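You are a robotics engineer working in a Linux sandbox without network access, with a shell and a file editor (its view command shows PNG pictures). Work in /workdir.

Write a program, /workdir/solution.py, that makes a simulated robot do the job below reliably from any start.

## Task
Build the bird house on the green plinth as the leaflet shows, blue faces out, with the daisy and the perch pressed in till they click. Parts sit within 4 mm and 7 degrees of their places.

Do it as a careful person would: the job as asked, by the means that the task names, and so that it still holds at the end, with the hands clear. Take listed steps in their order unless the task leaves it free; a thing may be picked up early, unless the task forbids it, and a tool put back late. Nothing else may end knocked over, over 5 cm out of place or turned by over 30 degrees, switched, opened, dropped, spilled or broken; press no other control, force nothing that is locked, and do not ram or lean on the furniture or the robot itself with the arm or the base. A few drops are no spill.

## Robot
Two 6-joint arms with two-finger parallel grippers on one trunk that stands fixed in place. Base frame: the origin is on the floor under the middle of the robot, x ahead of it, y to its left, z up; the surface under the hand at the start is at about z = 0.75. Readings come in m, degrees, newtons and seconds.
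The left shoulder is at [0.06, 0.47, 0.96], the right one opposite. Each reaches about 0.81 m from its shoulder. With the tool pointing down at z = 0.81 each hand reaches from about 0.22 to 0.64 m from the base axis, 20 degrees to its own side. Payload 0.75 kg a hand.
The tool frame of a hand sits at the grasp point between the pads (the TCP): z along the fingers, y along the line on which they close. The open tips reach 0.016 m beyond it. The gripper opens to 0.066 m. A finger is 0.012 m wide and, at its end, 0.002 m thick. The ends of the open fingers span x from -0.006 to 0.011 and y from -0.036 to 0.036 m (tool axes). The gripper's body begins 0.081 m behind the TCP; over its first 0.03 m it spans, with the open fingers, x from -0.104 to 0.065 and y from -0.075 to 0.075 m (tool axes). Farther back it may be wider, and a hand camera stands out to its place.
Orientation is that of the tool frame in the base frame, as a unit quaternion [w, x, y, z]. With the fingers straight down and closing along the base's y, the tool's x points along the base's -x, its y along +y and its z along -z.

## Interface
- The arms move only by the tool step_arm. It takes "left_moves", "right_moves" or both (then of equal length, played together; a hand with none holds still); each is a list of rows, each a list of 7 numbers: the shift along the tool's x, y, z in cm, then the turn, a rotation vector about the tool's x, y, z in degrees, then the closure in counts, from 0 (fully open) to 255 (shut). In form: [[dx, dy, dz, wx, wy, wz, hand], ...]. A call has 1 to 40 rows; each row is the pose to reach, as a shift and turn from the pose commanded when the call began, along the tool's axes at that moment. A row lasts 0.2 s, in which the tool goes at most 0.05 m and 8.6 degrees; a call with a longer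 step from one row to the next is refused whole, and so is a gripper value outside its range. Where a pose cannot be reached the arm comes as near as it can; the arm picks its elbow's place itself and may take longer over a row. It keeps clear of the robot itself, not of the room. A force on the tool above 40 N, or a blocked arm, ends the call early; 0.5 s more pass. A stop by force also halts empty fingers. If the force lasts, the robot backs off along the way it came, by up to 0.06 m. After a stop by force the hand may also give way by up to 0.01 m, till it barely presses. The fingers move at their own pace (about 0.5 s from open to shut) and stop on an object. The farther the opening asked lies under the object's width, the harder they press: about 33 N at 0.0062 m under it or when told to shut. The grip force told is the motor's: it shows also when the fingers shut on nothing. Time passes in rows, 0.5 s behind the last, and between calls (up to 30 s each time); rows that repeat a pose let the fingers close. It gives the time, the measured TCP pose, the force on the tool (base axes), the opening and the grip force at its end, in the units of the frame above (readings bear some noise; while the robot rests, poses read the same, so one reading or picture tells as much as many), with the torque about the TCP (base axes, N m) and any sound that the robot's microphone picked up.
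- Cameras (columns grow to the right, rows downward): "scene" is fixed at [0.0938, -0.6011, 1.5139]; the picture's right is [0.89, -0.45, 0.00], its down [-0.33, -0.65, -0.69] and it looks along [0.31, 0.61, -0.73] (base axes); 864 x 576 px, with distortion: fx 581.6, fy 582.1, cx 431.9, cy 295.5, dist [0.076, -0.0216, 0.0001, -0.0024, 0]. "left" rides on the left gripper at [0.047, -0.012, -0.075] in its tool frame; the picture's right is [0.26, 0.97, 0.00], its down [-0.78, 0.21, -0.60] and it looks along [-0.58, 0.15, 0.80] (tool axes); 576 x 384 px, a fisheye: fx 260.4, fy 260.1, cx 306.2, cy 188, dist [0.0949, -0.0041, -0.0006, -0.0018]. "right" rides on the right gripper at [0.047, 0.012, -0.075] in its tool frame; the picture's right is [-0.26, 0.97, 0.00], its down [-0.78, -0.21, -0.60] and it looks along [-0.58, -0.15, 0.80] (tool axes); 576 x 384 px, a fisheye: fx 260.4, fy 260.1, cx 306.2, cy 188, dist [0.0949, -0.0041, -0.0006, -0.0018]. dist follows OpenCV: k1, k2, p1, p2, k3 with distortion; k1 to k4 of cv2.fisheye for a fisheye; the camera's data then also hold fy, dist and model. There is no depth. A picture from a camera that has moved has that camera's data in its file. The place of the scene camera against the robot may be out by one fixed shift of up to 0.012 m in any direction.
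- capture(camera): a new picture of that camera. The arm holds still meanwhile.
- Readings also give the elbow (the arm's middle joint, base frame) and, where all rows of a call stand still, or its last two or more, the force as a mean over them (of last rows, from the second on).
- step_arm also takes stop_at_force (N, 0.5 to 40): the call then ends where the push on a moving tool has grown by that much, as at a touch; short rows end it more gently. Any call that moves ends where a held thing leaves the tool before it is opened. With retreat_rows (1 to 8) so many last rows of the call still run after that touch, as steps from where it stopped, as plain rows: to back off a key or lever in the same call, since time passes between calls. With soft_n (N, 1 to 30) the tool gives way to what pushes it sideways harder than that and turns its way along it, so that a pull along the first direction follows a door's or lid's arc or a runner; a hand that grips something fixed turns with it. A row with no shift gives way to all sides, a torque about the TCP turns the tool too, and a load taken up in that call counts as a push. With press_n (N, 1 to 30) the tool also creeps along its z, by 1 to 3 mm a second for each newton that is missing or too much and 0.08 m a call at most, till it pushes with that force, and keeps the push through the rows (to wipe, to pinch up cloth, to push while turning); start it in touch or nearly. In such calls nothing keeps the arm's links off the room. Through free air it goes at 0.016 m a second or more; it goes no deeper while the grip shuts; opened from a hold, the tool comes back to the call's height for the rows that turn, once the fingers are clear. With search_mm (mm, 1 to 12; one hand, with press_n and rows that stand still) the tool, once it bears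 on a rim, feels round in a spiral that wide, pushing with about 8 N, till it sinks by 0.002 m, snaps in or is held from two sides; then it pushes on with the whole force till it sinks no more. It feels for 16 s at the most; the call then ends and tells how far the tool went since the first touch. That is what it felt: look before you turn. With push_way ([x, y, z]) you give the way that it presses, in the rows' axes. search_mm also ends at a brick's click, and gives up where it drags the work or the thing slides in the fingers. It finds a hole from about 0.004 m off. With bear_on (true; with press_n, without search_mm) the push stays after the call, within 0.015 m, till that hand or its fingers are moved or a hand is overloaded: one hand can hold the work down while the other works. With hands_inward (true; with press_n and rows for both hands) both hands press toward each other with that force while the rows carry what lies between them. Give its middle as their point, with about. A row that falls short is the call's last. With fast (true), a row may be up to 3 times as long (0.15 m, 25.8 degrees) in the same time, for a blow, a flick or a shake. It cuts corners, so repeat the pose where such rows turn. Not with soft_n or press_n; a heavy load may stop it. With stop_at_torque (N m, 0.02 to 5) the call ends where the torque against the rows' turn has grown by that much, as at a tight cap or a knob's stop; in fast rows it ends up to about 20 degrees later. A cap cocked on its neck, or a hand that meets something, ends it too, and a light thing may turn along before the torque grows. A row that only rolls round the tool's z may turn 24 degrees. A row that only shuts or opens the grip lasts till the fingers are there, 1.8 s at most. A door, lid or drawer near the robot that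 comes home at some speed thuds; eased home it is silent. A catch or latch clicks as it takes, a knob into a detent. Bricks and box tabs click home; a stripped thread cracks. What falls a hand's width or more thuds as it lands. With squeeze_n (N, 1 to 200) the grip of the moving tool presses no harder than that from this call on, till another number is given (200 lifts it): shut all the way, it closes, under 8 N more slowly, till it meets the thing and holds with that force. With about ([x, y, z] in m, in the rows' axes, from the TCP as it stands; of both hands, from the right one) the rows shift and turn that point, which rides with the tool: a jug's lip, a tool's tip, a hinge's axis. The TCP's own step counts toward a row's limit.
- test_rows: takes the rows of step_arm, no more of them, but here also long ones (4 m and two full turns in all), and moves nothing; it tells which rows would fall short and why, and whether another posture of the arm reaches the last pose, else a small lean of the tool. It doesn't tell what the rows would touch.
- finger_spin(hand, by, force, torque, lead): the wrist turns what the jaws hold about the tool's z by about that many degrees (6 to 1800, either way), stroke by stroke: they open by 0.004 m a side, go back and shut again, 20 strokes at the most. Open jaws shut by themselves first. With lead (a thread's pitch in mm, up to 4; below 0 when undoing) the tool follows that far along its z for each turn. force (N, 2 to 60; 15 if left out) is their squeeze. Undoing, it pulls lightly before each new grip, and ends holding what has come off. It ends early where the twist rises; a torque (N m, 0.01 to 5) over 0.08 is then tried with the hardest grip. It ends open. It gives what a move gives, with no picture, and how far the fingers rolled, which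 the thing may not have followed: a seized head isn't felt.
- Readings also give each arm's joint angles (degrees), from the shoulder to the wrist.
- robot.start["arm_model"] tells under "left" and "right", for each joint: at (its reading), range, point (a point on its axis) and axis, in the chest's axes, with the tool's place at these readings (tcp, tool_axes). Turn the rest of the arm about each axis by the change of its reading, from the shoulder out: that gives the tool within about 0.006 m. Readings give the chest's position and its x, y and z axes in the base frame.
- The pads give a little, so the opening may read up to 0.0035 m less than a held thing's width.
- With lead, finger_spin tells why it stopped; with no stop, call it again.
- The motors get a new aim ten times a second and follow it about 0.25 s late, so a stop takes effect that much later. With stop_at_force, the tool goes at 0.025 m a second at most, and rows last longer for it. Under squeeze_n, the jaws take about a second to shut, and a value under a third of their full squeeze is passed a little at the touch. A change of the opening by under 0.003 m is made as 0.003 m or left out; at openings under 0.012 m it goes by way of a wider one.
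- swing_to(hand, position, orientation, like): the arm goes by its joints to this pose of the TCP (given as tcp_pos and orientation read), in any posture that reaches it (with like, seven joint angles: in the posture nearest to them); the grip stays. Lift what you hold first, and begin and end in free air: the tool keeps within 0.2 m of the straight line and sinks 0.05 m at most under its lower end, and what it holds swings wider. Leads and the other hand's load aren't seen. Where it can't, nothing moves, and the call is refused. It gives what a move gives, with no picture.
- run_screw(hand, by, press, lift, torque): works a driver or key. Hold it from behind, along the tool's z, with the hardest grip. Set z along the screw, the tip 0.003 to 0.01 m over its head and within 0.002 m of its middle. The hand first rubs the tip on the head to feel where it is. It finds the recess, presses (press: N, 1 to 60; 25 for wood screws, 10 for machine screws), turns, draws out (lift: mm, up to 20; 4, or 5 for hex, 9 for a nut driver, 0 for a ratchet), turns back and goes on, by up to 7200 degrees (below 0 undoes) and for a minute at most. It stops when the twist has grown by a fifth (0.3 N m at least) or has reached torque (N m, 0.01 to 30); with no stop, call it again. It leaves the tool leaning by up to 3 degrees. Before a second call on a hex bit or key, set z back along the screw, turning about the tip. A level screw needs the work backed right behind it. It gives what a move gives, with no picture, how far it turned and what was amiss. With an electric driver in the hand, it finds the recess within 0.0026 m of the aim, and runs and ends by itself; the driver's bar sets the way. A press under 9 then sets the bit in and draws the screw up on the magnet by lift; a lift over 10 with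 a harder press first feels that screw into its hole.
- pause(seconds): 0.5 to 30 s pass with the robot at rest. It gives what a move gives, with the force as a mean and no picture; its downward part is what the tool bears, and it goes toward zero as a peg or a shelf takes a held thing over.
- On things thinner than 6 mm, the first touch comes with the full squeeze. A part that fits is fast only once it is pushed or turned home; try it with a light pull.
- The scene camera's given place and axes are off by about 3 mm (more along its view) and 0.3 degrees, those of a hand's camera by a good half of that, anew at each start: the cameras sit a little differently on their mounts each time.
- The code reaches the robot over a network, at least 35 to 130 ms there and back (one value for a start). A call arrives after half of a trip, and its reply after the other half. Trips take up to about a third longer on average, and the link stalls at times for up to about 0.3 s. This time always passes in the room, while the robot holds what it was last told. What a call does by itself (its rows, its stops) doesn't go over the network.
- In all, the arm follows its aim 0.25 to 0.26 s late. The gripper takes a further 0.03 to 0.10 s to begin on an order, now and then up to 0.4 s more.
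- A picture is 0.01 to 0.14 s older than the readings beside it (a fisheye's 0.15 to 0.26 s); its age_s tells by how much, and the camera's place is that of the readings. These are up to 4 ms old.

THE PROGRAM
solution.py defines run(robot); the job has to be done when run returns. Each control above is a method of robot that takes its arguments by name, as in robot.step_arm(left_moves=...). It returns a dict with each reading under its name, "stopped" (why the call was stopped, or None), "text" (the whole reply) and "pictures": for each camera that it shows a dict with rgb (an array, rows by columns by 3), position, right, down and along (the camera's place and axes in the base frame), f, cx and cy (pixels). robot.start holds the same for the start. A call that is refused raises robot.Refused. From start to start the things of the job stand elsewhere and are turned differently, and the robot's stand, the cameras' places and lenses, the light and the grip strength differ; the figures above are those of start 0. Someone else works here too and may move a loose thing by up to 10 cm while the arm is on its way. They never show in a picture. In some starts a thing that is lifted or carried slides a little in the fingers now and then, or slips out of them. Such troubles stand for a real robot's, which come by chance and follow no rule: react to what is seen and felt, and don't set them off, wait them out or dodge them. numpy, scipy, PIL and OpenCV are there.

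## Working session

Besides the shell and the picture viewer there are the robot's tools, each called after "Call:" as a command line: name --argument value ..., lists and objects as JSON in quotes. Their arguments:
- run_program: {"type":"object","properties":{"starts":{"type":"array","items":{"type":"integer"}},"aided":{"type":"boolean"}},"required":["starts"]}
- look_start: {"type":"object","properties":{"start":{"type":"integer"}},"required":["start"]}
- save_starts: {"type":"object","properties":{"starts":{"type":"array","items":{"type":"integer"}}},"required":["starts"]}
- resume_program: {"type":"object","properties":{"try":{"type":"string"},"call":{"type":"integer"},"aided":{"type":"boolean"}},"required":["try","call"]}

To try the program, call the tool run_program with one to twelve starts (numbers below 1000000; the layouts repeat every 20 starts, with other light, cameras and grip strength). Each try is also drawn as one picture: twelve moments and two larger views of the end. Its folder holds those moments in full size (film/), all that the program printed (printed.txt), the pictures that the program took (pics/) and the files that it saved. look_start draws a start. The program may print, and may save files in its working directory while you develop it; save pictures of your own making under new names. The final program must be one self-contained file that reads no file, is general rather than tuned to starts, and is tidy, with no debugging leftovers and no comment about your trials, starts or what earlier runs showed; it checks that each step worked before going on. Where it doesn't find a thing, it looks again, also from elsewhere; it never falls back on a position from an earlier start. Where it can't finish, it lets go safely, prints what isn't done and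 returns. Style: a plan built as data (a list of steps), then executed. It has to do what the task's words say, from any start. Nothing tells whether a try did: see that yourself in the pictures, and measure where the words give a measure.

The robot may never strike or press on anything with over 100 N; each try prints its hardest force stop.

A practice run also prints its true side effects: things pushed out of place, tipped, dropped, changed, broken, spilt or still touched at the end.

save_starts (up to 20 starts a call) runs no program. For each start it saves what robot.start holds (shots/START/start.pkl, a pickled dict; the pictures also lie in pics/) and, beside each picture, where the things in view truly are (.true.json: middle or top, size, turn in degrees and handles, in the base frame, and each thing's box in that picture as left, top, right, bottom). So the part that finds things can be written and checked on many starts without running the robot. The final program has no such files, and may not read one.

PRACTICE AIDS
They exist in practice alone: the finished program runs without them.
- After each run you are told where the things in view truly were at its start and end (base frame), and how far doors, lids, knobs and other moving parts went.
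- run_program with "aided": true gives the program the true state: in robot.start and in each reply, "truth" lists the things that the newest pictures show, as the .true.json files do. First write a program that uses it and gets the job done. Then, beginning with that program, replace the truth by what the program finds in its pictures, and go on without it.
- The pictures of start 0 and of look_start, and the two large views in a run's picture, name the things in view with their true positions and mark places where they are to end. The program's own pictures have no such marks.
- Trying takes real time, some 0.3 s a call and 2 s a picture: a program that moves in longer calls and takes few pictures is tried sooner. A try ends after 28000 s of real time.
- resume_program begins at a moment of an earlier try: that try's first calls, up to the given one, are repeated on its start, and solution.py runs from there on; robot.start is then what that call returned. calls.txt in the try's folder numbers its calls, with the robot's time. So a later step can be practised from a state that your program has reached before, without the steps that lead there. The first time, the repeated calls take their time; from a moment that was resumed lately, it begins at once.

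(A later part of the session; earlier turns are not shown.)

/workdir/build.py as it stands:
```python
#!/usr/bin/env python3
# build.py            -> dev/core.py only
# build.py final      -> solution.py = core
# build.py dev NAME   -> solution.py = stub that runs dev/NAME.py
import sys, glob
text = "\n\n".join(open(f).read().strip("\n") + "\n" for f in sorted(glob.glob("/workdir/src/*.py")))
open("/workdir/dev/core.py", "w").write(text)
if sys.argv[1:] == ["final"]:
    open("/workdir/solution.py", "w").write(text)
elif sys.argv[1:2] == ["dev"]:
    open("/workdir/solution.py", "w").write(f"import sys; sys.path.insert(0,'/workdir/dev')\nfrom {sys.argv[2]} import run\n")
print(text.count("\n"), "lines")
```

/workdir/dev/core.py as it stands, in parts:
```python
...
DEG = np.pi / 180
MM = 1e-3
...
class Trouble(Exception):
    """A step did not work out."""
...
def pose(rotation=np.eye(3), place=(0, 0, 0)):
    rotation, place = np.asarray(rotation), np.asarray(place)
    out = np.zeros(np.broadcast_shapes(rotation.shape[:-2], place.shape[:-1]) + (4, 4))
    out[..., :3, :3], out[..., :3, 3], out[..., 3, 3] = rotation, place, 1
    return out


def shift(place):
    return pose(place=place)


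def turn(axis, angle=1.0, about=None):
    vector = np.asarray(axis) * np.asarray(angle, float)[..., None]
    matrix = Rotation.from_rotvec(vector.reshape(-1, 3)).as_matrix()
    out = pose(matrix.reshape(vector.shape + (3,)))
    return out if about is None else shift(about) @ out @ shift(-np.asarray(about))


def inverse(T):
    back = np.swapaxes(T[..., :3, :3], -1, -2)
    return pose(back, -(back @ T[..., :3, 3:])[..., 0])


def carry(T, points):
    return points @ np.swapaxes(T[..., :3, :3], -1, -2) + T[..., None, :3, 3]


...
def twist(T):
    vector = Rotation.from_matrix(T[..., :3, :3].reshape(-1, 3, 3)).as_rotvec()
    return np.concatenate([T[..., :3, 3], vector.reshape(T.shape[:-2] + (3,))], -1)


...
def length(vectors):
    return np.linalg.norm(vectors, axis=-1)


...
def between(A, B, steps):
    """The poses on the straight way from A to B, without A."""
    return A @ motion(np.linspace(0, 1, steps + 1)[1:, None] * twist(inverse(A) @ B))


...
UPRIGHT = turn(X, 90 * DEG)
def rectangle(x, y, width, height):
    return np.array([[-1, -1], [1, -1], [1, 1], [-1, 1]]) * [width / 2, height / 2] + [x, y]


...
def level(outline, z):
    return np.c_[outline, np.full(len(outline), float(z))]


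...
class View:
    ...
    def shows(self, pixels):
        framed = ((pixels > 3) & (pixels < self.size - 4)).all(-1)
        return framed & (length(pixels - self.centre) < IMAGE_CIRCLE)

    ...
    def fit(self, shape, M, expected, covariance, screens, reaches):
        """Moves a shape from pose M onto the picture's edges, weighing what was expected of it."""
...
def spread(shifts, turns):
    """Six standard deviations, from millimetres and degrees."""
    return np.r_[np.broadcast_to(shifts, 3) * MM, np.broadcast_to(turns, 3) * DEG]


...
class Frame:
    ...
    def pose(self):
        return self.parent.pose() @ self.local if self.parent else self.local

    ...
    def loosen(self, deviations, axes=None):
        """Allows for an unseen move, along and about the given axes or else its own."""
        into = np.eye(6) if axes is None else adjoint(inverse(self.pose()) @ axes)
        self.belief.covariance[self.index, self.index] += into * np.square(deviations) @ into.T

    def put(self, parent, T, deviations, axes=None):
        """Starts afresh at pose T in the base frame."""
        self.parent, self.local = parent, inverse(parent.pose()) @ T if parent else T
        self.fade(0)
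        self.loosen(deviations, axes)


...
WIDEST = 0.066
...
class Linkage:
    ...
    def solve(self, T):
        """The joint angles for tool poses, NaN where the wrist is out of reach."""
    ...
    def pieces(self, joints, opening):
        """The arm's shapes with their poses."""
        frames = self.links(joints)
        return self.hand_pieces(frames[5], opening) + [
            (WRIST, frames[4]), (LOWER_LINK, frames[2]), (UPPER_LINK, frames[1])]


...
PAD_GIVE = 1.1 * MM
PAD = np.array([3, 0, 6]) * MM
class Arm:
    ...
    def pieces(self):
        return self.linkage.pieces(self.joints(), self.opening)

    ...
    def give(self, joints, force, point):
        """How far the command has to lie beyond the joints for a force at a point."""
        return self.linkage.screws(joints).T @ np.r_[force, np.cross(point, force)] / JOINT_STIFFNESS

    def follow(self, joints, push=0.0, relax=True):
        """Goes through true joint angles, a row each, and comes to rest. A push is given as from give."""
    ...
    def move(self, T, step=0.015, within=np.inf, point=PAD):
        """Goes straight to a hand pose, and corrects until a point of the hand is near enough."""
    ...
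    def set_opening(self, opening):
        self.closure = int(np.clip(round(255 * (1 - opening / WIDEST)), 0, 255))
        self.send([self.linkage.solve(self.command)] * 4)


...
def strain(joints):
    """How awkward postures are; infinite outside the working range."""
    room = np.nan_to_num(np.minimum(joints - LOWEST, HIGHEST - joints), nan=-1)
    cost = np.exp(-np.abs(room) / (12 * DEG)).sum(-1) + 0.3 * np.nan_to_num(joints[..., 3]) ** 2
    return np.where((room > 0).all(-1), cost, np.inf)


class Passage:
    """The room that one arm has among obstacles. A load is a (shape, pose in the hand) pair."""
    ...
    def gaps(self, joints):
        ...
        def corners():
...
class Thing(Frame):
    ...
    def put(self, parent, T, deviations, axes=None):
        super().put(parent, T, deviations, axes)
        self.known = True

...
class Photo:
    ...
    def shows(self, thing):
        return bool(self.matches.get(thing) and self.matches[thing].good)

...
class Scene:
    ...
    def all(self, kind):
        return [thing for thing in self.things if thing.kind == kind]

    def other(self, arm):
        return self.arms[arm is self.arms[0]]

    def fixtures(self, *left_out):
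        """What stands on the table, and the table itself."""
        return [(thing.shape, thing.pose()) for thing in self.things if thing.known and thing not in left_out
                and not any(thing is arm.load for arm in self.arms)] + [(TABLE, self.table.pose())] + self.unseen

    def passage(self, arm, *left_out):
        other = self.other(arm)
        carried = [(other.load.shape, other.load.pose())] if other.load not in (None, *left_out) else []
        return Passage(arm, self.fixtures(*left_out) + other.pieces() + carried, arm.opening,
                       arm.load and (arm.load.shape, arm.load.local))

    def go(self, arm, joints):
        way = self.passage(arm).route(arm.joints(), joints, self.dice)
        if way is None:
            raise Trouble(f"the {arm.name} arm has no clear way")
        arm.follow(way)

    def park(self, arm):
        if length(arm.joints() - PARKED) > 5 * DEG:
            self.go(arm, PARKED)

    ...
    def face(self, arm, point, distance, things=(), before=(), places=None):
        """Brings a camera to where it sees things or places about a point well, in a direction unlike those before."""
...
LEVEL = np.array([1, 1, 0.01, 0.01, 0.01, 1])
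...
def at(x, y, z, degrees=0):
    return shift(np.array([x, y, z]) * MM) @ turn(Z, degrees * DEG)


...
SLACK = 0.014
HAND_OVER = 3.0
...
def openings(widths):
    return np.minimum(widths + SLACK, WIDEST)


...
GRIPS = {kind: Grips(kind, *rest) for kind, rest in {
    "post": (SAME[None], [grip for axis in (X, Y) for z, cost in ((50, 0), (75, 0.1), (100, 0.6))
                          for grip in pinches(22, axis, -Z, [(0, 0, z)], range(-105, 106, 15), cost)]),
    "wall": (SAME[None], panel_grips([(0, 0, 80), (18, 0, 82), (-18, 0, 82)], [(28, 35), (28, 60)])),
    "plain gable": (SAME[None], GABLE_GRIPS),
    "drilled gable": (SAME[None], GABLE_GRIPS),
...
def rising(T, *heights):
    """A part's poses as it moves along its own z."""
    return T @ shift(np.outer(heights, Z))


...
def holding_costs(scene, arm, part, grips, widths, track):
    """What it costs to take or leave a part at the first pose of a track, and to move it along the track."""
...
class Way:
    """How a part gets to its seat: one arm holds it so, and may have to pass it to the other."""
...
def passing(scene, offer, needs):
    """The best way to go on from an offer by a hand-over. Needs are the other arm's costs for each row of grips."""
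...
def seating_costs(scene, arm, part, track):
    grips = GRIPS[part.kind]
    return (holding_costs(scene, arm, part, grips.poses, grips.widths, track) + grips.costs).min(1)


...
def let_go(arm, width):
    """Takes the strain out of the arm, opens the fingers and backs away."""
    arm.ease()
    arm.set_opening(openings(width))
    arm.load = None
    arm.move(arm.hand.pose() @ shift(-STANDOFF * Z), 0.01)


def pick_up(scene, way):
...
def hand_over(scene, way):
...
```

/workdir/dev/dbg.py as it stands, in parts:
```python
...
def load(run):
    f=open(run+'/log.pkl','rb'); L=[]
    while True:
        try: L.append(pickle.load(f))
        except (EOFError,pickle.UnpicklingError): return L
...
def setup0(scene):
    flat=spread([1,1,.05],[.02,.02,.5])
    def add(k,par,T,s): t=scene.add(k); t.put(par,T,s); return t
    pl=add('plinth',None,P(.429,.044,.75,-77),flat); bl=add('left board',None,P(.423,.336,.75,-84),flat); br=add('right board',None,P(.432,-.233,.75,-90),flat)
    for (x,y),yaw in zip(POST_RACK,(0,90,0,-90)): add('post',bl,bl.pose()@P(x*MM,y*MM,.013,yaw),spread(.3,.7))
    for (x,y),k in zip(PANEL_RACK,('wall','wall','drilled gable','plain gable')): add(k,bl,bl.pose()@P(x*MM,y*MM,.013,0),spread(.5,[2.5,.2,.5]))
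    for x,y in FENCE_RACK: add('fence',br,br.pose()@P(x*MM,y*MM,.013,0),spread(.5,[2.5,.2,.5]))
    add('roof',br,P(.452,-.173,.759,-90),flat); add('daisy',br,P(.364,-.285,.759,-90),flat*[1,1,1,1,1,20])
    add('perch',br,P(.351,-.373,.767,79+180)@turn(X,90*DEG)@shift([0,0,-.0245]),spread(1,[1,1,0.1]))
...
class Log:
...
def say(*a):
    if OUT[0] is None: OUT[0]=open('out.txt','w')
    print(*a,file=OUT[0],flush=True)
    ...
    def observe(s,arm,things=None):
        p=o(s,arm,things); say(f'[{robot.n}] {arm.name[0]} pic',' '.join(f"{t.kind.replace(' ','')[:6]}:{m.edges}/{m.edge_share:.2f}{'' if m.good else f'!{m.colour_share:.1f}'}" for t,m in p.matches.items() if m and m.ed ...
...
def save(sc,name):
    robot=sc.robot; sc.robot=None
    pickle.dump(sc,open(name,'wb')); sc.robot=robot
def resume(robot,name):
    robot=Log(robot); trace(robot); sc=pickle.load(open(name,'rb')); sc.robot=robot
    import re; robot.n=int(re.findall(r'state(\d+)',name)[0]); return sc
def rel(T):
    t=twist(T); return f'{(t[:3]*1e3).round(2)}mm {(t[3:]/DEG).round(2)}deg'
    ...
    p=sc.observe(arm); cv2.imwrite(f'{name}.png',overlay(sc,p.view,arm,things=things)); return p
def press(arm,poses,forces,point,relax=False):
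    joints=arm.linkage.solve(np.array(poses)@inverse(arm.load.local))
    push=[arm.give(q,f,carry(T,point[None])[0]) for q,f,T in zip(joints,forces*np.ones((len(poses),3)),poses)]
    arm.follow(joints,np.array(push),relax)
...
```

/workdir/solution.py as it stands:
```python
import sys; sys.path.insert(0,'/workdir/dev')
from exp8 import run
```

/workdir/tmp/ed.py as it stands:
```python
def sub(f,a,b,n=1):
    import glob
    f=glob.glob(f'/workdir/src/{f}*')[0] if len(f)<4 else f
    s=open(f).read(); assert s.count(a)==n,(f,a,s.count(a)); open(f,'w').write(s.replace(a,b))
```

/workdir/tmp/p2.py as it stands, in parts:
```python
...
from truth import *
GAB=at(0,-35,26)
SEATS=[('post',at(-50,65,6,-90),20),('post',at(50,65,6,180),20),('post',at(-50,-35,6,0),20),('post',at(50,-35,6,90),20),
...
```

View /workdir/tmp/a.png

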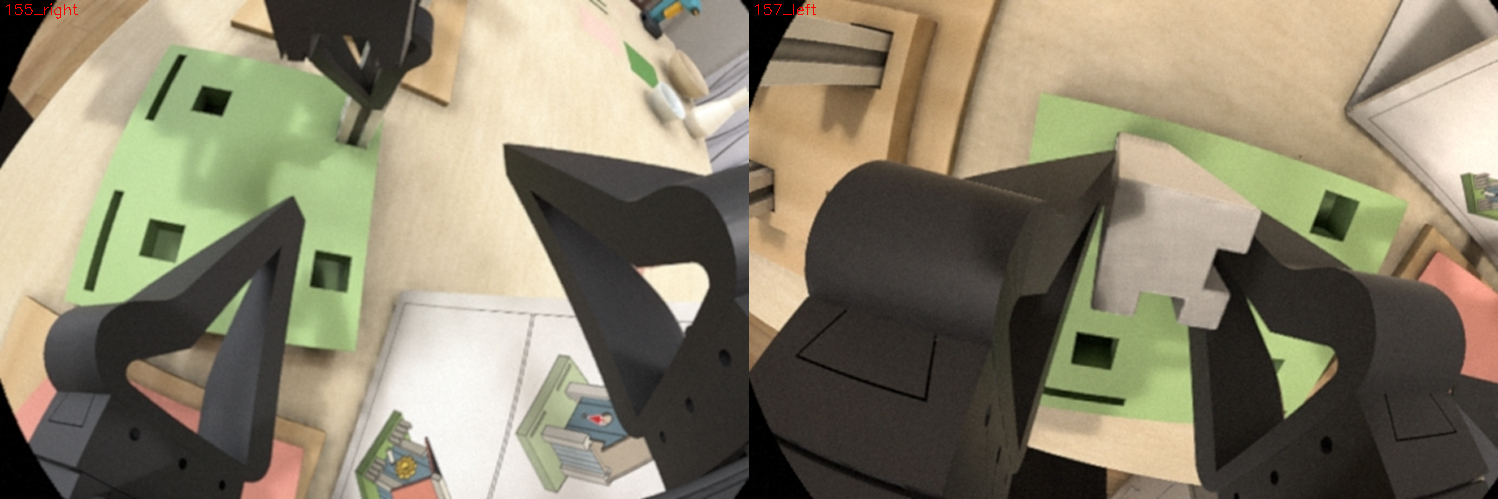

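```bash
cd /workdir && cat tmp/ed.py && python3 - <<'EOF'
import sys; sys.path.insert(0,'tmp')
from ed import sub
sub('30', "return self.edges >= 15 and self.edge_share > 0.5 and self.colour_share > 0.4",
 "return self.edges >= 15 and self.edge_share > 0.5 and self.colour_share > max(0.2, min(0.4, 1.05 - self.edge_share))")
sub('60', '''    def ease(self):''', '''    def press(self, poses, force, point):
        """Moves the load through poses, pushing with a force at one of its points."""
        poses = np.array(poses)
        joints = self.linkage.solve(poses @ inverse(self.load.local))
        pushes = [self.give(q, force, place) for q, (place,) in zip(joints, carry(poses, point[None]))]
        self.follow(joints, np.array(pushes), relax=False)

    def ease(self):''')
sub('70', '''    def face(self, arm, point, distance, things=(), before=(), places=None):
        """Brings a camera to where it sees things or places about a point well, in a direction unlike those before."""''',
'''    def face(self, arm, point, distance, things=(), before=(), places=None, reserved=()):
        """Brings a camera to where it sees things or places about a point well, in a direction unlike those before.

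        The arm stays out of reserved room, which is given as (shape, pose) pairs.
        """''')
sub('70', '''        best = best[self.passage(arm).gaps(joints[best]) > 0.025][:14]
''', '''        best = best[self.passage(arm).gaps(joints[best]) > 0.025]
        best = best[Passage(arm, reserved, arm.opening).gaps(joints[best]) > 0.02][:14]
''')
sub('70', "things, before, places)\n        raise", "things, before, places, reserved)\n        raise")
sub('76', '''def way_from_table(''', '''def way_from_hand(scene, arm, track):
    """The best way for a held part to get to the seat where a track begins."""
    part, symmetries = arm.load, GRIPS[arm.load.kind].symmetries
    hold = inverse(part.local), arm.opening + PAD_GIVE
    costs = holding_costs(scene, arm, part, symmetries @ hold[0], np.full(len(symmetries), hold[1]), track, 0)
    direct = Way(costs.min(), part, arm, hold, symmetry=symmetries[costs.argmin()])
    if direct.cost < 2 * HAND_OVER:
        return direct
    passed = passing(scene, Way(0, part, arm, hold), seating_costs(scene, scene.other(arm), part, track))
    return min(direct, passed, key=lambda way: way.cost)


def way_from_table(''')
sub('76', '''    meeting: np.ndarray = None
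''', '''    meeting: np.ndarray = None
    symmetry: np.ndarray = None
''')
sub('76', "def holding_costs(scene, arm, part, grips, widths, track):", "def holding_costs(scene, arm, part, grips, widths, track, margin=1.5 * MM):")
sub('76', "np.isfinite(costs) & (gaps > MM))[0]", "np.isfinite(costs) & (gaps > margin))[0]")
sub('76', "return np.where(gaps > MM, costs", "return np.where(gaps > margin, costs")
EOF
cat > src/80_fitting.py <<'EOF'
# ------------------------------------------------------------------------------------ fitting parts
# The arms are less exact than the fits. So a part goes in tilted, one corner first: that corner is
# pushed into the opening's corner, and the part is then wiggled upright.

@dataclass
class Fit:
    """How a kind of part enters its opening. Pairs are along the part's x and y, in millimetres and degrees."""
    depth: float
    corner: tuple
    tilt: tuple
    inset: tuple
    sink: float
    wiggle: float


FITS = {
    "post": Fit(20, (11, 11), (8, 8), (3.5, 3.5), 2.6, 2),
    "wall": Fit(95, (43, 3), (0, 12), (0, 2.2), 1.0, 1),
    "plain gable": Fit(95, (43, 3), (3, 12), (1, 2.2), 1.0, 1),
    "drilled gable": Fit(95, (43, 3), (3, 12), (1, 2.2), 1.0, 1),
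    "fence": Fit(12, (30, 3), (5, 12), (3, 2.2), 0.9, 1.5),
}
SLIP = spread([1, 0.3, 1], [0.5, 1.5, 0.5])
SLIDE = spread(1.5, 0.7) * LEVEL
PLAY = spread(0.15, [0.4, 0.4, 0.3])


def unsettle(scene, thing, times=1):
    """Allows for what a touch may have done to a held part, the plinth or a part on it."""
    holders = [arm for arm in scene.arms if arm.load is thing]
    if holders:
        thing.loosen(times * SLIP, holders[0].hand.pose() @ shift(PAD))
    else:
        thing.loosen(times * (SLIDE if thing.kind == "plinth" else PLAY))


def measure(scene, arm):
    """Looks anew at the house and the held part, with both cameras."""
    plinth, = scene.all("plinth")
    for thing in [plinth, arm.load, *(thing for thing in scene.things if thing.parent is plinth)]:
        unsettle(scene, thing)
    photos = []
    for eye in (scene.other(arm), arm):
        photos.append(photo := scene.observe(eye))
        for thing, times in product((plinth, arm.load), (3, 8)):
            match = photo.matches[thing]
            if match and match.edges > 30 and match.edge_share < 0.65:
                unsettle(scene, thing, times)
                photo.matches[thing] = scene.track(photo.view, eye, thing)
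    for thing in (plinth, arm.load):
        if not any(photo.shows(thing) for photo in photos):
            raise Trouble(f"the {thing.kind} is not where it was")


class Entry:
    """The way of a held part into its seat, by one of its corners. Heights count from the seat."""

    def __init__(self, scene, arm, seat, sides):
        self.arm, self.part, self.seat, (self.plinth,) = arm, arm.load, seat, scene.all("plinth")
        self.fit = fit = FITS[self.part.kind]
        self.sides, self.rim = np.array([*sides, 0]), fit.depth * MM
        self.corner, self.inset = (self.sides * [*pair, 0] * MM for pair in (fit.corner, fit.inset))
        self.axis = np.cross(Z, self.sides * [*fit.tilt, 0]) * DEG

    def target(self, height, tilt=0.0, inset=0.0, yaw=0.0):
        return (self.plinth.pose() @ self.seat @ shift(height * Z - inset * self.inset)
                @ turn(self.axis, tilt, self.corner) @ turn(Z, yaw * DEG, self.corner))

    def heights(self):
        """How high the leading corner and the opposite one are."""
        return carry(inverse(self.target(0)) @ self.part.pose(), np.array([self.corner, -self.corner]))[:, 2]

    def joints(self, poses):
        return self.arm.linkage.solve(np.array(poses) @ inverse(self.part.local))

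    def postures(self):
        return self.joints([self.target(self.rim + 0.015, 1, 1), self.target(self.rim, 1),
                            self.target(self.rim), self.target(self.rim / 2), self.target(0)])

    def press(self, poses, sideways, down):
        force = self.sides * np.sign([*self.fit.tilt, 0]) * sideways - down * Z
        self.arm.press(poses, self.target(0)[:3, :3] @ force, self.corner)

    def wiggle(self, start, end, tilts, sideways, down):
        yaws = self.fit.wiggle * np.array([0.5, 1, 0.5, -0.3, -1, -0.5, 0.3, 0])
        heights, tilts = np.linspace(start, end, 9)[1:], np.linspace(*tilts, 9)[1:]
        self.press([self.target(h, tilt, 0, yaw) for h, tilt, yaw in zip(heights, tilts, yaws)], sideways, down)

    def hover(self):
        arm, grip = self.arm, inverse(self.part.local)
        if self.heights().min() < self.rim + 3 * MM:
            rise = self.target(0)[:3, 2] * (self.rim + 6 * MM - self.heights().min())
            arm.move(shift(rise) @ arm.hand.pose(), 0.005)
        arm.move(self.target(self.rim + 4 * MM, 1, 1) @ grip, 0.005, 1.2 * MM, carry(self.part.local, self.corner[None])[0])

    def enter(self):
        floor = self.rim - self.fit.sink * MM
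        for down in (1, 3, 5):
            self.press(between(self.part.pose(), self.target(floor, 1, 1), 3), 0, down)
            if self.heights()[0] < floor + 0.6 * MM:
                break
        for tilts in ((1, 1), (1, 0.66), (0.66, 0.33), (0.33, 0), (0, 0)):
            floor = max(0, min(floor, self.heights()[0] - MM))
            self.wiggle(floor, floor, tilts, 0.6, 1)
        self.arm.ease()

    def push_home(self):
        stalls = 0
        while self.heights()[0] > 0.8 * MM and stalls < 3:
            height = self.heights()[0]
            step = min(height, np.clip(0.7 * (self.rim - height), 0.003, 0.012))
            if stalls:
                self.wiggle(height, height - min(step, 0.003), (0, 0), 0, 1 + 3 * stalls)
            else:
                self.press([self.target(h) for h in np.linspace(height, height - step, 4)[1:]], 0, 2)
            stalls = stalls + 1 if height - self.heights()[0] < 0.3 * min(step, 0.004) else 0
        self.arm.ease()


def entries(scene, arm, seat):
    """The corners by which the held part can go in, the handiest first."""
    ways = [Entry(scene, arm, seat, sides) for sides in product((1, -1), repeat=2)]
    room = Passage(arm, scene.fixtures(), arm.opening)
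    costs = [strain(way.postures()).max() + 4 * np.exp(-room.gaps(way.postures()[:2]).min().clip(-0.1) / 0.004) for way in ways]
    return [ways[i] for i in np.argsort(costs) if costs[i] < min(costs) + 1.5]


def watch(scene, entry, ways, before):
    """Brings the free hand's camera to the opening, out of the working arm's way."""
    arm = entry.arm
    reserved = [piece for way in ways for joints in way.postures() for piece in arm.linkage.pieces(joints, arm.opening + SLACK)[:5]]
    places = carry(entry.target(entry.rim + 3 * MM), level(rectangle(0, 0, *np.multiply(entry.fit.corner, 2.5)), 0) * MM)
    before.append(scene.face(scene.other(arm), places.mean(0), 0.11 + 2 * length(entry.corner), [entry.part], before, places, reserved))


def insert(scene, arm, seat):
    """Works the held part into its seat on the plinth."""
    ways, before = entries(scene, arm, seat), []
    if not ways:
        raise Trouble(f"the {arm.load.kind} cannot be tilted over its place")
    scene.go(arm, ways[0].joints([ways[0].target(ways[0].rim + 0.02, 1, 1)])[0])
    for attempt in range(12):
        entry = ways[attempt % len(ways)]
        if attempt % 3 == 0:
            watch(scene, entry, ways, before)
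            measure(scene, arm)
        entry.hover()
        measure(scene, arm)
        entry.hover()
        entry.enter()
        measure(scene, arm)
        if entry.heights().max() < entry.rim - 1.5 * MM:
            entry.push_home()
            measure(scene, arm)
            if entry.heights().max() < 1.5 * MM:
                return
    raise Trouble(f"the {arm.load.kind} does not go in")


def leave(scene, arm, seat):
    """Lets go of a part in its seat, and sees that it stays."""
    part, (plinth,) = arm.load, scene.all("plinth")
    width = arm.opening + PAD_GIVE
    part.put(plinth, plinth.pose() @ seat, spread([0.4, 0.4, 0.5], 0.7))
    let_go(arm, width)
    unsettle(scene, plinth)
    if not any([scene.observe(eye).shows(part) for eye in scene.arms]):
        raise Trouble(f"the {part.kind} did not stay in its place")
EOF
cat >> dev/dbg.py <<'EOF'
GAB=at(0,-35,26)
SEATS=[('post',at(-50,65,6,-90)),('post',at(50,65,6,180)),('post',at(-50,-35,6,0)),('post',at(50,-35,6,90)),
('wall',at(-50,15,26,-90)),('wall',at(50,15,26,90)),('plain gable',at(0,65,26,180)),('drilled gable',GAB),
('perch',GAB@at(0,2,25)@UPRIGHT),('daisy',GAB@at(0,2,70)@UPRIGHT),('fence',at(-56,-71,14)),('fence',at(56,-71,14)),('roof',at(0,15,107))]
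def where(e):
    M=inverse(e.target(0))@e.part.pose(); p=(carry(M,e.corner[None])[0]-e.corner)*1e3; p[2]-=e.fit.depth
    return f'{p.round(1)}{(twist(M)[3:]/DEG).round(1)}'.replace('  ',' ').replace('[ ','[')
def trace_fit(robot,detail=False):
    def wrap(name):
        o=getattr(Entry,name)
        def f(s,*a,**k):
            r=o(s,*a,**k); LAST[0]=s; say(f'[{robot.n}]   {name}',s.sides[:2] if name=='hover' else '',where(s)); return r
        setattr(Entry,name,f)
    for n in ('hover','enter','push_home')+(('press',) if detail else ()): wrap(n)
    m=core.measure
    def measure(sc,arm):
        pl=sc.all('plinth')[0]; b=arm.load.local.copy(); p0=pl.pose(); m(sc,arm)
        d=twist(shift(-PAD)@arm.load.local@inverse(b)@shift(PAD))
        say(f'[{robot.n}]   seen',where(LAST[0]) if LAST[0] and LAST[0].part is arm.load else '',f'slip {(d[:3]*1e3).round(1)}{(d[3:]/DEG).round(1)} plinth {(twist(inverse(p0)@pl.pose())[[0,1,5]]*[1e3,1e3,57.3]).round(1)}')
    core.measure=measure
LAST=[None]
def desc(h):
    g=h[0]; p=(g@np.r_[PAD,1])[:3]*1e3
    return f'{np.degrees(np.arccos(-g[2,2])):.0f}deg@{p.round()}'
EOF
python3 - <<'EOF'
import re
s=open('/workdir/dev/dbg.py').read()
a=s.index('def press(arm,poses'); b=s.index('GAB=at(0,-35,26)')
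open('/workdir/dev/dbg.py','w').write(s[:a]+s[b:])
EOF
cat > dev/exp9.py <<'EOF'
from dbg import *
STATE,FIRST,LAST_='/workdir/runs/020_start0/state85.pkl',0,6
def run(robot):
    sc=resume(robot,STATE); robot=sc.robot; trace_fit(robot,True); pl=sc.all('plinth')[0]
    try:
      for kind,seat in SEATS[FIRST:LAST_]:
        d=FITS[kind].depth*MM; t0=time.time()
        track=rising(pl.pose()@seat,0,d/2,d+.012)
        w=way_from_table(sc,[t for t in sc.all(kind) if t.parent is not pl],track); say(f'=== {kind} way {w.cost:.1f}',w.arm.name,desc(w.hold),w.next_hold and desc(w.next_hold))
        pick_up(sc,w); arm=w.arm; say('in hand vs plan',rel(w.hold[0]@w.part.local),arm.opening)
        save(sc,f'state{robot.n}.pkl')
        while (w:=way_from_hand(sc,arm,track)).next_hold:
            say('hand over'); hand_over(sc,w); arm=sc.other(arm)
        say(f'cost {w.cost:.1f}')
        core.insert(sc,arm,seat@w.symmetry); leave(sc,arm,seat@w.symmetry); say(f'[{robot.n}] done {time.time()-t0:.0f}s',rel(inverse(seat@w.symmetry)@w.part.local))
        save(sc,f'state{robot.n}.pkl')
    finally: save(sc,f'last.pkl')
EOF
./build.py dev exp9; python3 -c "
import sys; sys.path.insert(0,'dev'); import exp9"
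```

```text
def sub(f,a,b,n=1):
    import glob
    f=glob.glob(f'/workdir/src/{f}*')[0] if len(f)<4 else f
    s=open(f).read(); assert s.count(a)==n,(f,a,s.count(a)); open(f,'w').write(s.replace(a,b))
1783 lines
```

Call:
resume_program --try "020_start0" --call 85 --aided true

```text
start 0: the program crashed; ended at 613 s after 246 calls; force stops 0; side effects: none; picture: runs/026_start0/film.png
truly, at the start (base frame, m): bird house plinth middle [0.429, 0.044, 0.763], turned -77.0 degrees; grooved post middle [0.388, 0.292, 0.82], turned -84.0 degrees; grooved post middle [0.467, 0.3, 0.82], turned 6.0 degrees; grooved post middle [0.394, 0.227, 0.82], turned -84.0 degrees; grooved post middle [0.474, 0.236, 0.82], turned -174.0 degrees; side wall middle [0.343, 0.408, 0.81], turned -84.0 degrees; side wall middle [0.391, 0.413, 0.81], turned -84.0 degrees; drilled gable middle [0.442, 0.418, 0.841], turned -84.0 degrees; plain gable middle [0.487, 0.423, 0.841], turned -84.0 degrees; picket fence middle [0.438, -0.333, 0.792], turned -90.0 degrees; picket fence middle [0.491, -0.333, 0.792], turned -90.0 degrees; pitched roof middle [0.452, -0.173, 0.809], turned -90.0 degrees; daisy ring middle [0.364, -0.285, 0.767], turned -90.0 degrees; perch peg middle [0.351, -0.373, 0.767], turned 79.0 degrees; parts board middle [0.432, -0.233, 0.761], turned -90.0 degrees; leaflet middle [0.65, -0.19, 0.883], turned -90.0 degrees
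truly, at the end (base frame, m): bird house plinth middle [0.431, 0.073, 0.763], turned -69.0 degrees; grooved post middle [0.51, 0.049, 0.813], turned 111.0 degrees; grooved post middle [0.381, 0.107, 0.813], turned -69.0 degrees; grooved post middle [0.475, 0.142, 0.813], turned -159.0 degrees; grooved post middle [0.416, 0.014, 0.813], turned 21.0 degrees; side wall middle [0.343, 0.409, 0.81], turned -84.0 degrees; side wall middle [0.39, 0.414, 0.81], turned -84.0 degrees; drilled gable middle [0.442, 0.42, 0.841], turned -84.0 degrees; plain gable middle [0.486, 0.424, 0.841], turned -84.0 degrees; picket fence middle [0.438, -0.333, 0.792], turned -90.0 degrees; picket fence middle [0.491, -0.333, 0.792], turned -90.0 degrees; pitched roof middle [0.452, -0.173, 0.809], turned -90.0 degrees; daisy ring middle [0.364, -0.285, 0.767], turned -90.0 degrees; perch peg middle [0.351, -0.373, 0.767], turned 79.0 degrees; art brush middle [0.29, -0.54, 0.755], turned -90.0 degrees; gel swatch tile middle [0.39, -0.45, 0.751], turned -90.0 degrees
truly, parts that move: thirty second key slides from 0 (shut) to 2 (open) mm: -0 at the start, -0 to -0 on the way, -0 at the end; sixty second key slides from 0 (shut) to 2 (open) mm: -0 at the start, -0 to -0 on the way, -0 at the end
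Traceback (most recent call last):
  File "/workdir/dev/exp9.py", line 10, in run
    pick_up(sc,w); arm=w.arm; say('in hand vs plan',rel(w.hold[0]@w.part.local),arm.opening)
    ~~~~~~~^^^^^^
  File "/workdir/dev/core.py", line 1600, in pick_up
    pinch(scene, arm, part, way.hold)
    ~~~~~^^^^^^^^^^^^^^^^^^^^^^^^^^^^
  File "/workdir/dev/core.py", line 1574, in pinch
    scene.go(arm, arm.linkage.solve(part.pose() @ grip @ shift(-STANDOFF * Z)))
    ~~~~~~~~^^^^^^^^^^^^^^^^^^^^^^^^^^^^^^^^^^^^^^^^^^^^^^^^^^^^^^^^^^^^^^^^^^^
  File "/workdir/dev/core.py", line 1092, in go
    arm.follow(way)
    ~~~~~~~~~~^^^^^
  File "/workdir/dev/core.py", line 886, in follow
    self.send([*aims, aims[-1], aims[-1], *([self.holding(wanted[-1])] if relax else [])])
    ~~~~~~~~~^^^^^^^^^^^^^^^^^^^^^^^^^^^^^^^^^^^^^^^^^^^^^^^^^^^^^^^^^^^^^^^^^^^^^^^^^^^^^
  File "/workdir/dev/core.py", line 861, in send
    raise Trouble(f"the {self.name} arm was held up: {self.reply['stopped'] or 'out of reach'}")
core.Trouble: the left arm was held up: stopped in row 6 (left hand): the held thing left the tool; the commanded pose is now the measured one
```

```bash
cd /workdir && grep -v ' pic ' runs/026*/out.txt | cut -c1-150; tail -5 runs/026*/out.txt | cut -c1-200
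```

```text
=== post way 0.8 left 15deg@[ 0.  0. 75.] None
in hand vs plan [0.87 0.56 0.52]mm [ 0.41 -0.25  0.24]deg 0.0211
cost 0.4
[104]   seen  slip [ 0.  -0.   0.1][ 0.   0.  -0.1] plinth [-0.1  0.  -0. ]
[105]   hover [ 1 -1] [-3.6 3.7 4. ][7.9 7.8 0.1]
[109]   seen [-3.9 3.8 4.3][7.9 7.8 0.1] slip [ 0.1 -0.1 -0.1][ 0.1 -0.1  0. ] plinth [0.1 0.  0. ]
[111]   hover [ 1 -1] [-4.3 3.9 3.7][8.  8.2 -0.2]
[112]   press  [-1.1 3.3 -2.5][7.7 7.7 -0.1]
[113]   press  [1.3 -1.2 -4. ][7.9 7.6 0.6]
[114]   press  [2. -1.9 -5.8][5.1 4.8 0.3]
[115]   press  [2.4 -2. -8.8][2.5 2. 0.3]
[116]   press  [3.  -2.4 -11.6][-0.1 -0.8 0.2]
[117]   press  [3.2 -2.7 -16.8][-0.3 -0.8 0.4]
[118]   enter  [3.1 -2.5 -16.7][-0.2 -0.9 0.3]
[122]   seen [0.5 -0.2 -17.8][0.2 0.4 0.1] slip [-0.4  0.2  0.2][-0.4  1.2 -0.4] plinth [-1.  -0.7  0.4]
[123]   press  [0.8 -0.6 -20.3][0.1 -0.1 0.2]
[124]   push_home  [0.8 -0.5 -20.3][0.1 -0.1 0.2]
[128]   seen [0.5  0.2 -20.4][0.3 -0.1 0.2] slip [ 0.   0.1 -0. ][-0.2  0.   0. ] plinth [-0.2 -0.2  0.1]
[135] done 46s [ 0.04 -0.04 -0.07]mm [ 0.03  0.15 -0.15]deg
=== post way 1.4 left 30deg@[ 0.  0. 75.] None
in hand vs plan [-0.22 -0.56  0.26]mm [-0.68  0.5   0.25]deg 0.0209
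cost 0.9
[157]   seen  slip [-0.  -0.2 -0.7][-0.1 -0.6 -0.1] plinth [ 0.5 -0.2 -0. ]
[162]   hover [1 1] [-4.2 -5.6 5.7][-8.1 8.3 0.1]
[166]   seen [-4.5 -5.5 5.6][-8.1 8.3 0.2] slip [-0.  -0.   0.1][-0.1 -0.1 -0. ] plinth [-0.3 -0.   0. ]
[168]   hover [1 1] [-3.2 -2.8 3.1][-7.8 8.2 0.1]
[169]   press  [-3.8 -3.7 -2.1][-8.1 8. -0. ]
[170]   press  [2.2 -0.2 -5. ][-8.  7.5 0. ]
[171]   press  [1.6 -0.2 -5.7][-5.6 5. -0.5]
[172]   press  [1.9 0.3 -6. ][-2.9 2.4 -0.1]
[173]   press  [1.8 0.7 -7.1][-0.1 -0.3 -0.1]
[174]   press  [1.7  0.4 -11.3][-0.1 -0.3 -0. ]
[175]   enter  [1.3  0.1 -11.8][-0.2 -0.3 0.1]
[179]   seen [0.5 -0.7 -11.9][-0.1 0.1 0. ] slip [-0.2 -0.2 -0. ][-0.1  0.3  0.1] plinth [-0.6 -0.3 -0.1]
[180]   press  [0.9 -0.7 -19.8][-0.4 -0.4 -0.2]
[181]   push_home  [0.4 -0.6 -18.8][-0.3 -0.3 -0.2]
[185]   seen [-0.1 -0.9 -18.4][-0.3 -0.1 -0.2] slip [ 0.2 -0.   0.1][ 0.   0.1 -0.1] plinth [ 0.1 -0.   0. ]
[189]   hover [ 1 -1] [-2.5 4.  3.9][8.3 8. 0.2]
[193]   seen [-3.7 4.  5. ][8.7 8.4 0.6] slip [ 0.2  0.3 -0.1][-0.2  0.3 -0.6] plinth [-0.  -0.1  0. ]
[195]   hover [ 1 -1] [-3.2 3.7 4.5][8.3 8.1 0.3]
[196]   press  [-1.  3.4 -2.7][8.1 7.7 0.1]
[197]   press  [2.4 -1. -5.2][7.3 7.3 -0.4]
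[198]   press  [2.6 -1.1 -7.8][4.7 4.6 -0.5]
[199]   press  [2.4 -1.5 -10.4][2.5 2. -0.3]
[200]   press  [4.  -2.9 -12.7][-0.4 -0.8 -0.2]
[201]   press  [5.5 -3.3 -15.3][-0.3 -1.  0.3]
[202]   enter  [6.  -3.3 -15.6][-0.4 -1.2 0.4]
[206]   seen [0.8 -1.3 -16.2][-0.1 0.1 -0.5] slip [-0.6 -0.5  0. ][-0.3  1.3 -0.1] plinth [-2.7  1.4  0.8]
[207]   press  [1.4 -0.5 -19.6][-0.2 -0.2 -0.2]
[208]   push_home  [1.4 -0.4 -19.6][-0.2 -0.3 -0.3]
[212]   seen [0.4 -0.6 -19.4][-0.4 0.4 -0.3] slip [0.1 0.1 0.1][0.2 0.7 0.1] plinth [-0.1 -0.   0. ]
[219] done 75s [-0.13 -0.05 -0.14]mm [-0.09  0.08  0.04]deg
=== post way 0.7 left 0deg@[ 0.  0. 75.] None
in hand vs plan [-0.48 -0.8  -1.06]mm [ 0.09  0.43 -0.24]deg 0.0211
cost 0.3
[241]   seen  slip [ 0.3 -0.2 -0.5][-0.2 -0.3  0.1] plinth [ 0.1 -0.1 -0. ]
[243]   hover [-1 -1] [3.6 3.4 4.6][8. -8.  0.1]
[247]   seen [3.9 3.5 4.1][8.2 -7.9 0.1] slip [-0.3  0.1  0.4][0.1 0.2 0. ] plinth [-0.  0.  0.]
[248]   hover [-1 -1] [4.1 3.2 3.2][8.2 -8.  0.1]
[249]   press  [2.9 2.9 -3.3][8. -7.6 0.1]
[250]   press  [-0.2 -0.2 -5.6][7.9 -8.  0.5]
[251]   press  [-0.7 -0.7 -6.9][5.2 -5.3 0.5]
[252]   press  [-1. -1. -8.6][2.7 -2.4 0.5]
[253]   press  [-1.5 -1.5 -10.6][-0.2 0.3 0.5]
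[254]   press  [-1.4 -1.4 -12.3][-0.2 0.4 0.2]
[255]   enter  [-1.5 -1.3 -11.8][-0.3 0.6 0.4]
[259]   seen [-0.2 -0.1 -11.2][0.3 0.1 0.2] slip [ 0.2 -0.1 -0.5][-0.4  0.6  0.1] plinth [-0.2 -0.2 -0. ]
[260]   press  [-0.6 -0.6 -19. ][-0.2 0.2 0.1]
[261]   press  [-0.7 -0.1 -19.7][0.3 0.2 0.1]
[262]   push_home  [-0.9 -0.5 -19.5][0.2 0.3 0.1]
[266]   seen [-0.5 -0.4 -19.4][0.3 0.3 0.1] slip [-0.1 -0.   0.1][-0.   0.1  0.1] plinth [ 0.1 -0.  -0. ]
[273] done 53s [-0.24 -0.13  0.02]mm [ 0.06  0.1  -0.09]deg
=== post way 1.2 left 15deg@[ 0.  0. 75.] None
in hand vs plan [-0.58  0.94  0.63]mm [ 0.55  0.5  -0.08]deg 0.0211
cost 0.6
[295]   seen  slip [ 0.4 -0.1 -0.4][-0.1 -0.4 -0.1] plinth [ 0.4  0.  -0. ]
[299]   hover [1 1] [-3.3 -3.2 3. ][-7.8 8. -0.1]
[303]   seen [-3. -3.9 3.6][-7.9 7.8 -0.1] slip [-0.1 -0.   0.1][-0.1  0.1  0. ] plinth [-0.   0.1 -0. ]
[304]   hover [1 1] [-2.7 -4.2 3.8][-8.  7.8 -0.1]
[305]   press  [-2.4 -3.2 -2.7][-7.7 7.8 -0.2]
[306]   press  [-0.2 0.1 -3.5][-7.4 7.6 -0.4]
[307]   press  [-0.2 0.6 -5.7][-4.8 4.6 -0.3]
[308]   press  [-0.1 0.9 -7.9][-2.  2.1 -0.4]
[309]   press  [0.4  1.6 -11.3][0.4 -0.3 0. ]
[310]   press  [0.6  1.6 -13.8][0.6 -0.6 -0. ]
[311]   enter  [0.4  1.7 -13.8][0.7 -0.7 -0. ]
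[315]   seen [0.1 -0.3 -13.9][-0.2 -0.5 -0.2] slip [0.1 0.1 0.1][ 0.1 -0.7 -0. ] plinth [-0.1  0.1  0.1]
[316]   press  [-0.3  0.2 -19.8][0.2 0. 0.1]
[317]   push_home  [-0.3  0.4 -19.2][0.4 -0.1 -0. ]
[321]   seen [-0.2 -0.3 -18.7][0.2 -0.2 0.1] slip [ 0.  0. -0.][-0.1 -0.2  0.1] plinth [-0.  -0.1 -0. ]
[328] done 53s [-0.21  0.02 -0.09]mm [0.04 0.07 0.13]deg
=== wall way 1.0 left 15deg@[ 0.  0. 80.] None
[321]   seen [-0.2 -0.3 -18.7][0.2 -0.2 0.1] slip [ 0.  0. -0.][-0.1 -0.2  0.1] plinth [-0.  -0.1 -0. ]
[326] l pic plinth:170/0.97 roof:108/0.93 post:179/0.91 post:124/0.95 rightb:38/0.92 fence:27/0.39!1.0
[328] r pic plinth:223/0.98 roof:193/0.94 leftbo:123/0.91 post:97/0.95 post:27/1.00 post:74/0.91 wall:46/0.47!0.9 rightb:178/0.84 fence:40/0.92
[328] done 53s [-0.21  0.02 -0.09]mm [0.04 0.07 0.13]deg
=== wall way 1.0 left 15deg@[ 0.  0. 80.] None
```

View /workdir/runs/026_start0/film.png

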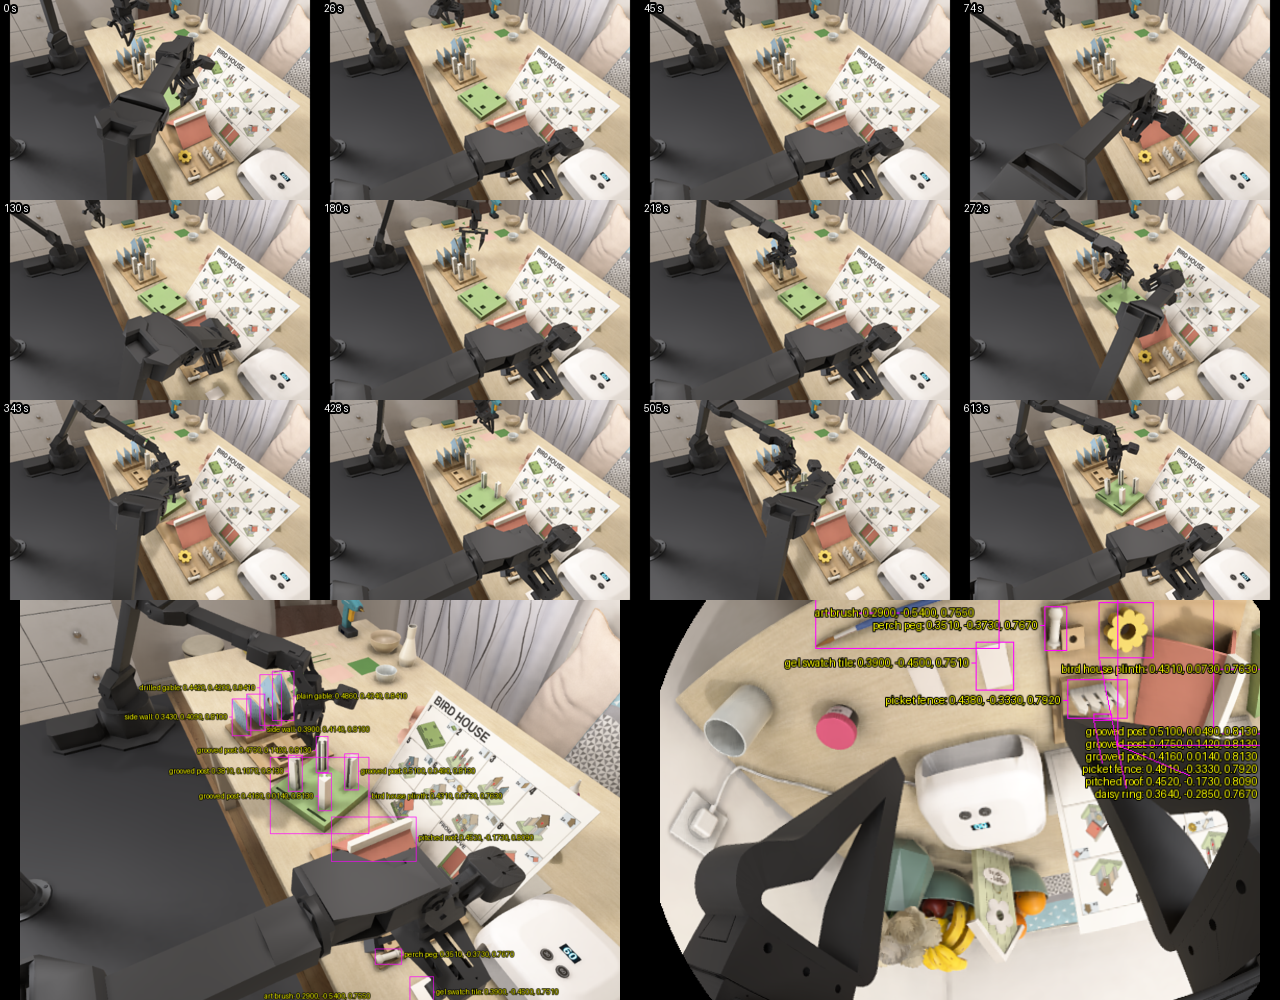

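```bash
cd /workdir && python3 - <<'EOF'
import sys; sys.path.insert(0,'tmp')
from ed import sub
sub('78', '''    arm.set_opening(openings(width))
    scene.go(''', '''    if Passage(arm, scene.fixtures(), np.linspace(0, WIDEST, 6)).gaps(np.tile(arm.joints(), (6, 1))).min() < 0.01:
        scene.park(arm)
    arm.set_opening(openings(width))
    scene.go(''')
sub('80', '''        entry.hover()
        measure(scene, arm)
        entry.hover()
''', '''        entry.hover()
''')
sub('80', "if entry.heights().max() < 1.5 * MM:", "if entry.heights().max() < 2.5 * MM:")
EOF
cat > go.sh <<'EOF'
#!/bin/bash
# go.sh RUN CALL FIRST LAST [exp] : point the dev experiment at a saved state
e=${5:-exp9}
sed -i "s#^STATE,FIRST,LAST_=.*#STATE,FIRST,LAST_='$(ls -d /workdir/runs/$1*)/state$2.pkl',$3,$4#" /workdir/dev/$e.py
cd /workdir && ./build.py dev $e && python3 -c "
import sys; sys.path.insert(0,'dev'); import $e"
EOF
chmod +x go.sh; ./go.sh 026 328 4 8
```

```text
1783 lines
```

Call:
resume_program --try "026_start0" --call 328 --aided true

```text
start 0: the program ran to its end; ended at 980 s after 212 calls; force stops 0; side effects: none; picture: runs/027_start0/film.png
truly, at the start (base frame, m): bird house plinth middle [0.429, 0.044, 0.763], turned -77.0 degrees; grooved post middle [0.388, 0.292, 0.82], turned -84.0 degrees; grooved post middle [0.467, 0.3, 0.82], turned 6.0 degrees; grooved post middle [0.394, 0.227, 0.82], turned -84.0 degrees; grooved post middle [0.474, 0.236, 0.82], turned -174.0 degrees; side wall middle [0.343, 0.408, 0.81], turned -84.0 degrees; side wall middle [0.391, 0.413, 0.81], turned -84.0 degrees; drilled gable middle [0.442, 0.418, 0.841], turned -84.0 degrees; plain gable middle [0.487, 0.423, 0.841], turned -84.0 degrees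; picket fence middle [0.438, -0.333, 0.792], turned -90.0 degrees; picket fence middle [0.491, -0.333, 0.792], turned -90.0 degrees; pitched roof middle [0.452, -0.173, 0.809], turned -90.0 degrees; daisy ring middle [0.364, -0.285, 0.767], turned -90.0 degrees; perch peg middle [0.351, -0.373, 0.767], turned 79.0 degrees; parts board middle [0.432, -0.233, 0.761], turned -90.0 degrees; leaflet middle [0.65, -0.19, 0.883], turned -90.0 degrees
truly, at the end (base frame, m): bird house plinth middle [0.428, 0.048, 0.763], turned -75.0 degrees; grooved post middle [0.503, 0.017, 0.813], turned 105.0 degrees; grooved post middle [0.381, 0.088, 0.813], turned -75.0 degrees; grooved post middle [0.478, 0.113, 0.813], turned -165.0 degrees; grooved post middle [0.406, -0.009, 0.813], turned 15.0 degrees; side wall middle [0.428, 0.101, 0.823], turned -166.0 degrees; side wall middle [0.454, 0.003, 0.823], turned 15.0 degrees; drilled gable middle [0.393, 0.04, 0.854], turned -76.0 degrees; plain gable middle [0.49, 0.064, 0.854], turned 105.0 degrees; picket fence middle [0.438, -0.333, 0.792], turned -90.0 degrees; picket fence middle [0.491, -0.333, 0.792], turned -90.0 degrees; pitched roof middle [0.452, -0.173, 0.809], turned -90.0 degrees; daisy ring middle [0.364, -0.285, 0.767], turned -90.0 degrees; perch peg middle [0.351, -0.373, 0.767], turned 79.0 degrees; paper snip middle [0.55, 0.139, 0.75], its own corners [[0.548, 0.14, 0.75], [0.55, 0.137, 0.75], [0.553, 0.138, 0.75], [0.551, 0.142, 0.75]], 100% lying open; parts board middle [0.432, -0.233, 0.761], turned -90.0 degrees
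truly, parts that move: thirty second key slides from 0 (shut) to 2 (open) mm: -0 at the start, -0 to -0 on the way, -0 at the end; sixty second key slides from 0 (shut) to 2 (open) mm: -0 at the start, -0 to -0 on the way, -0 at the end
```

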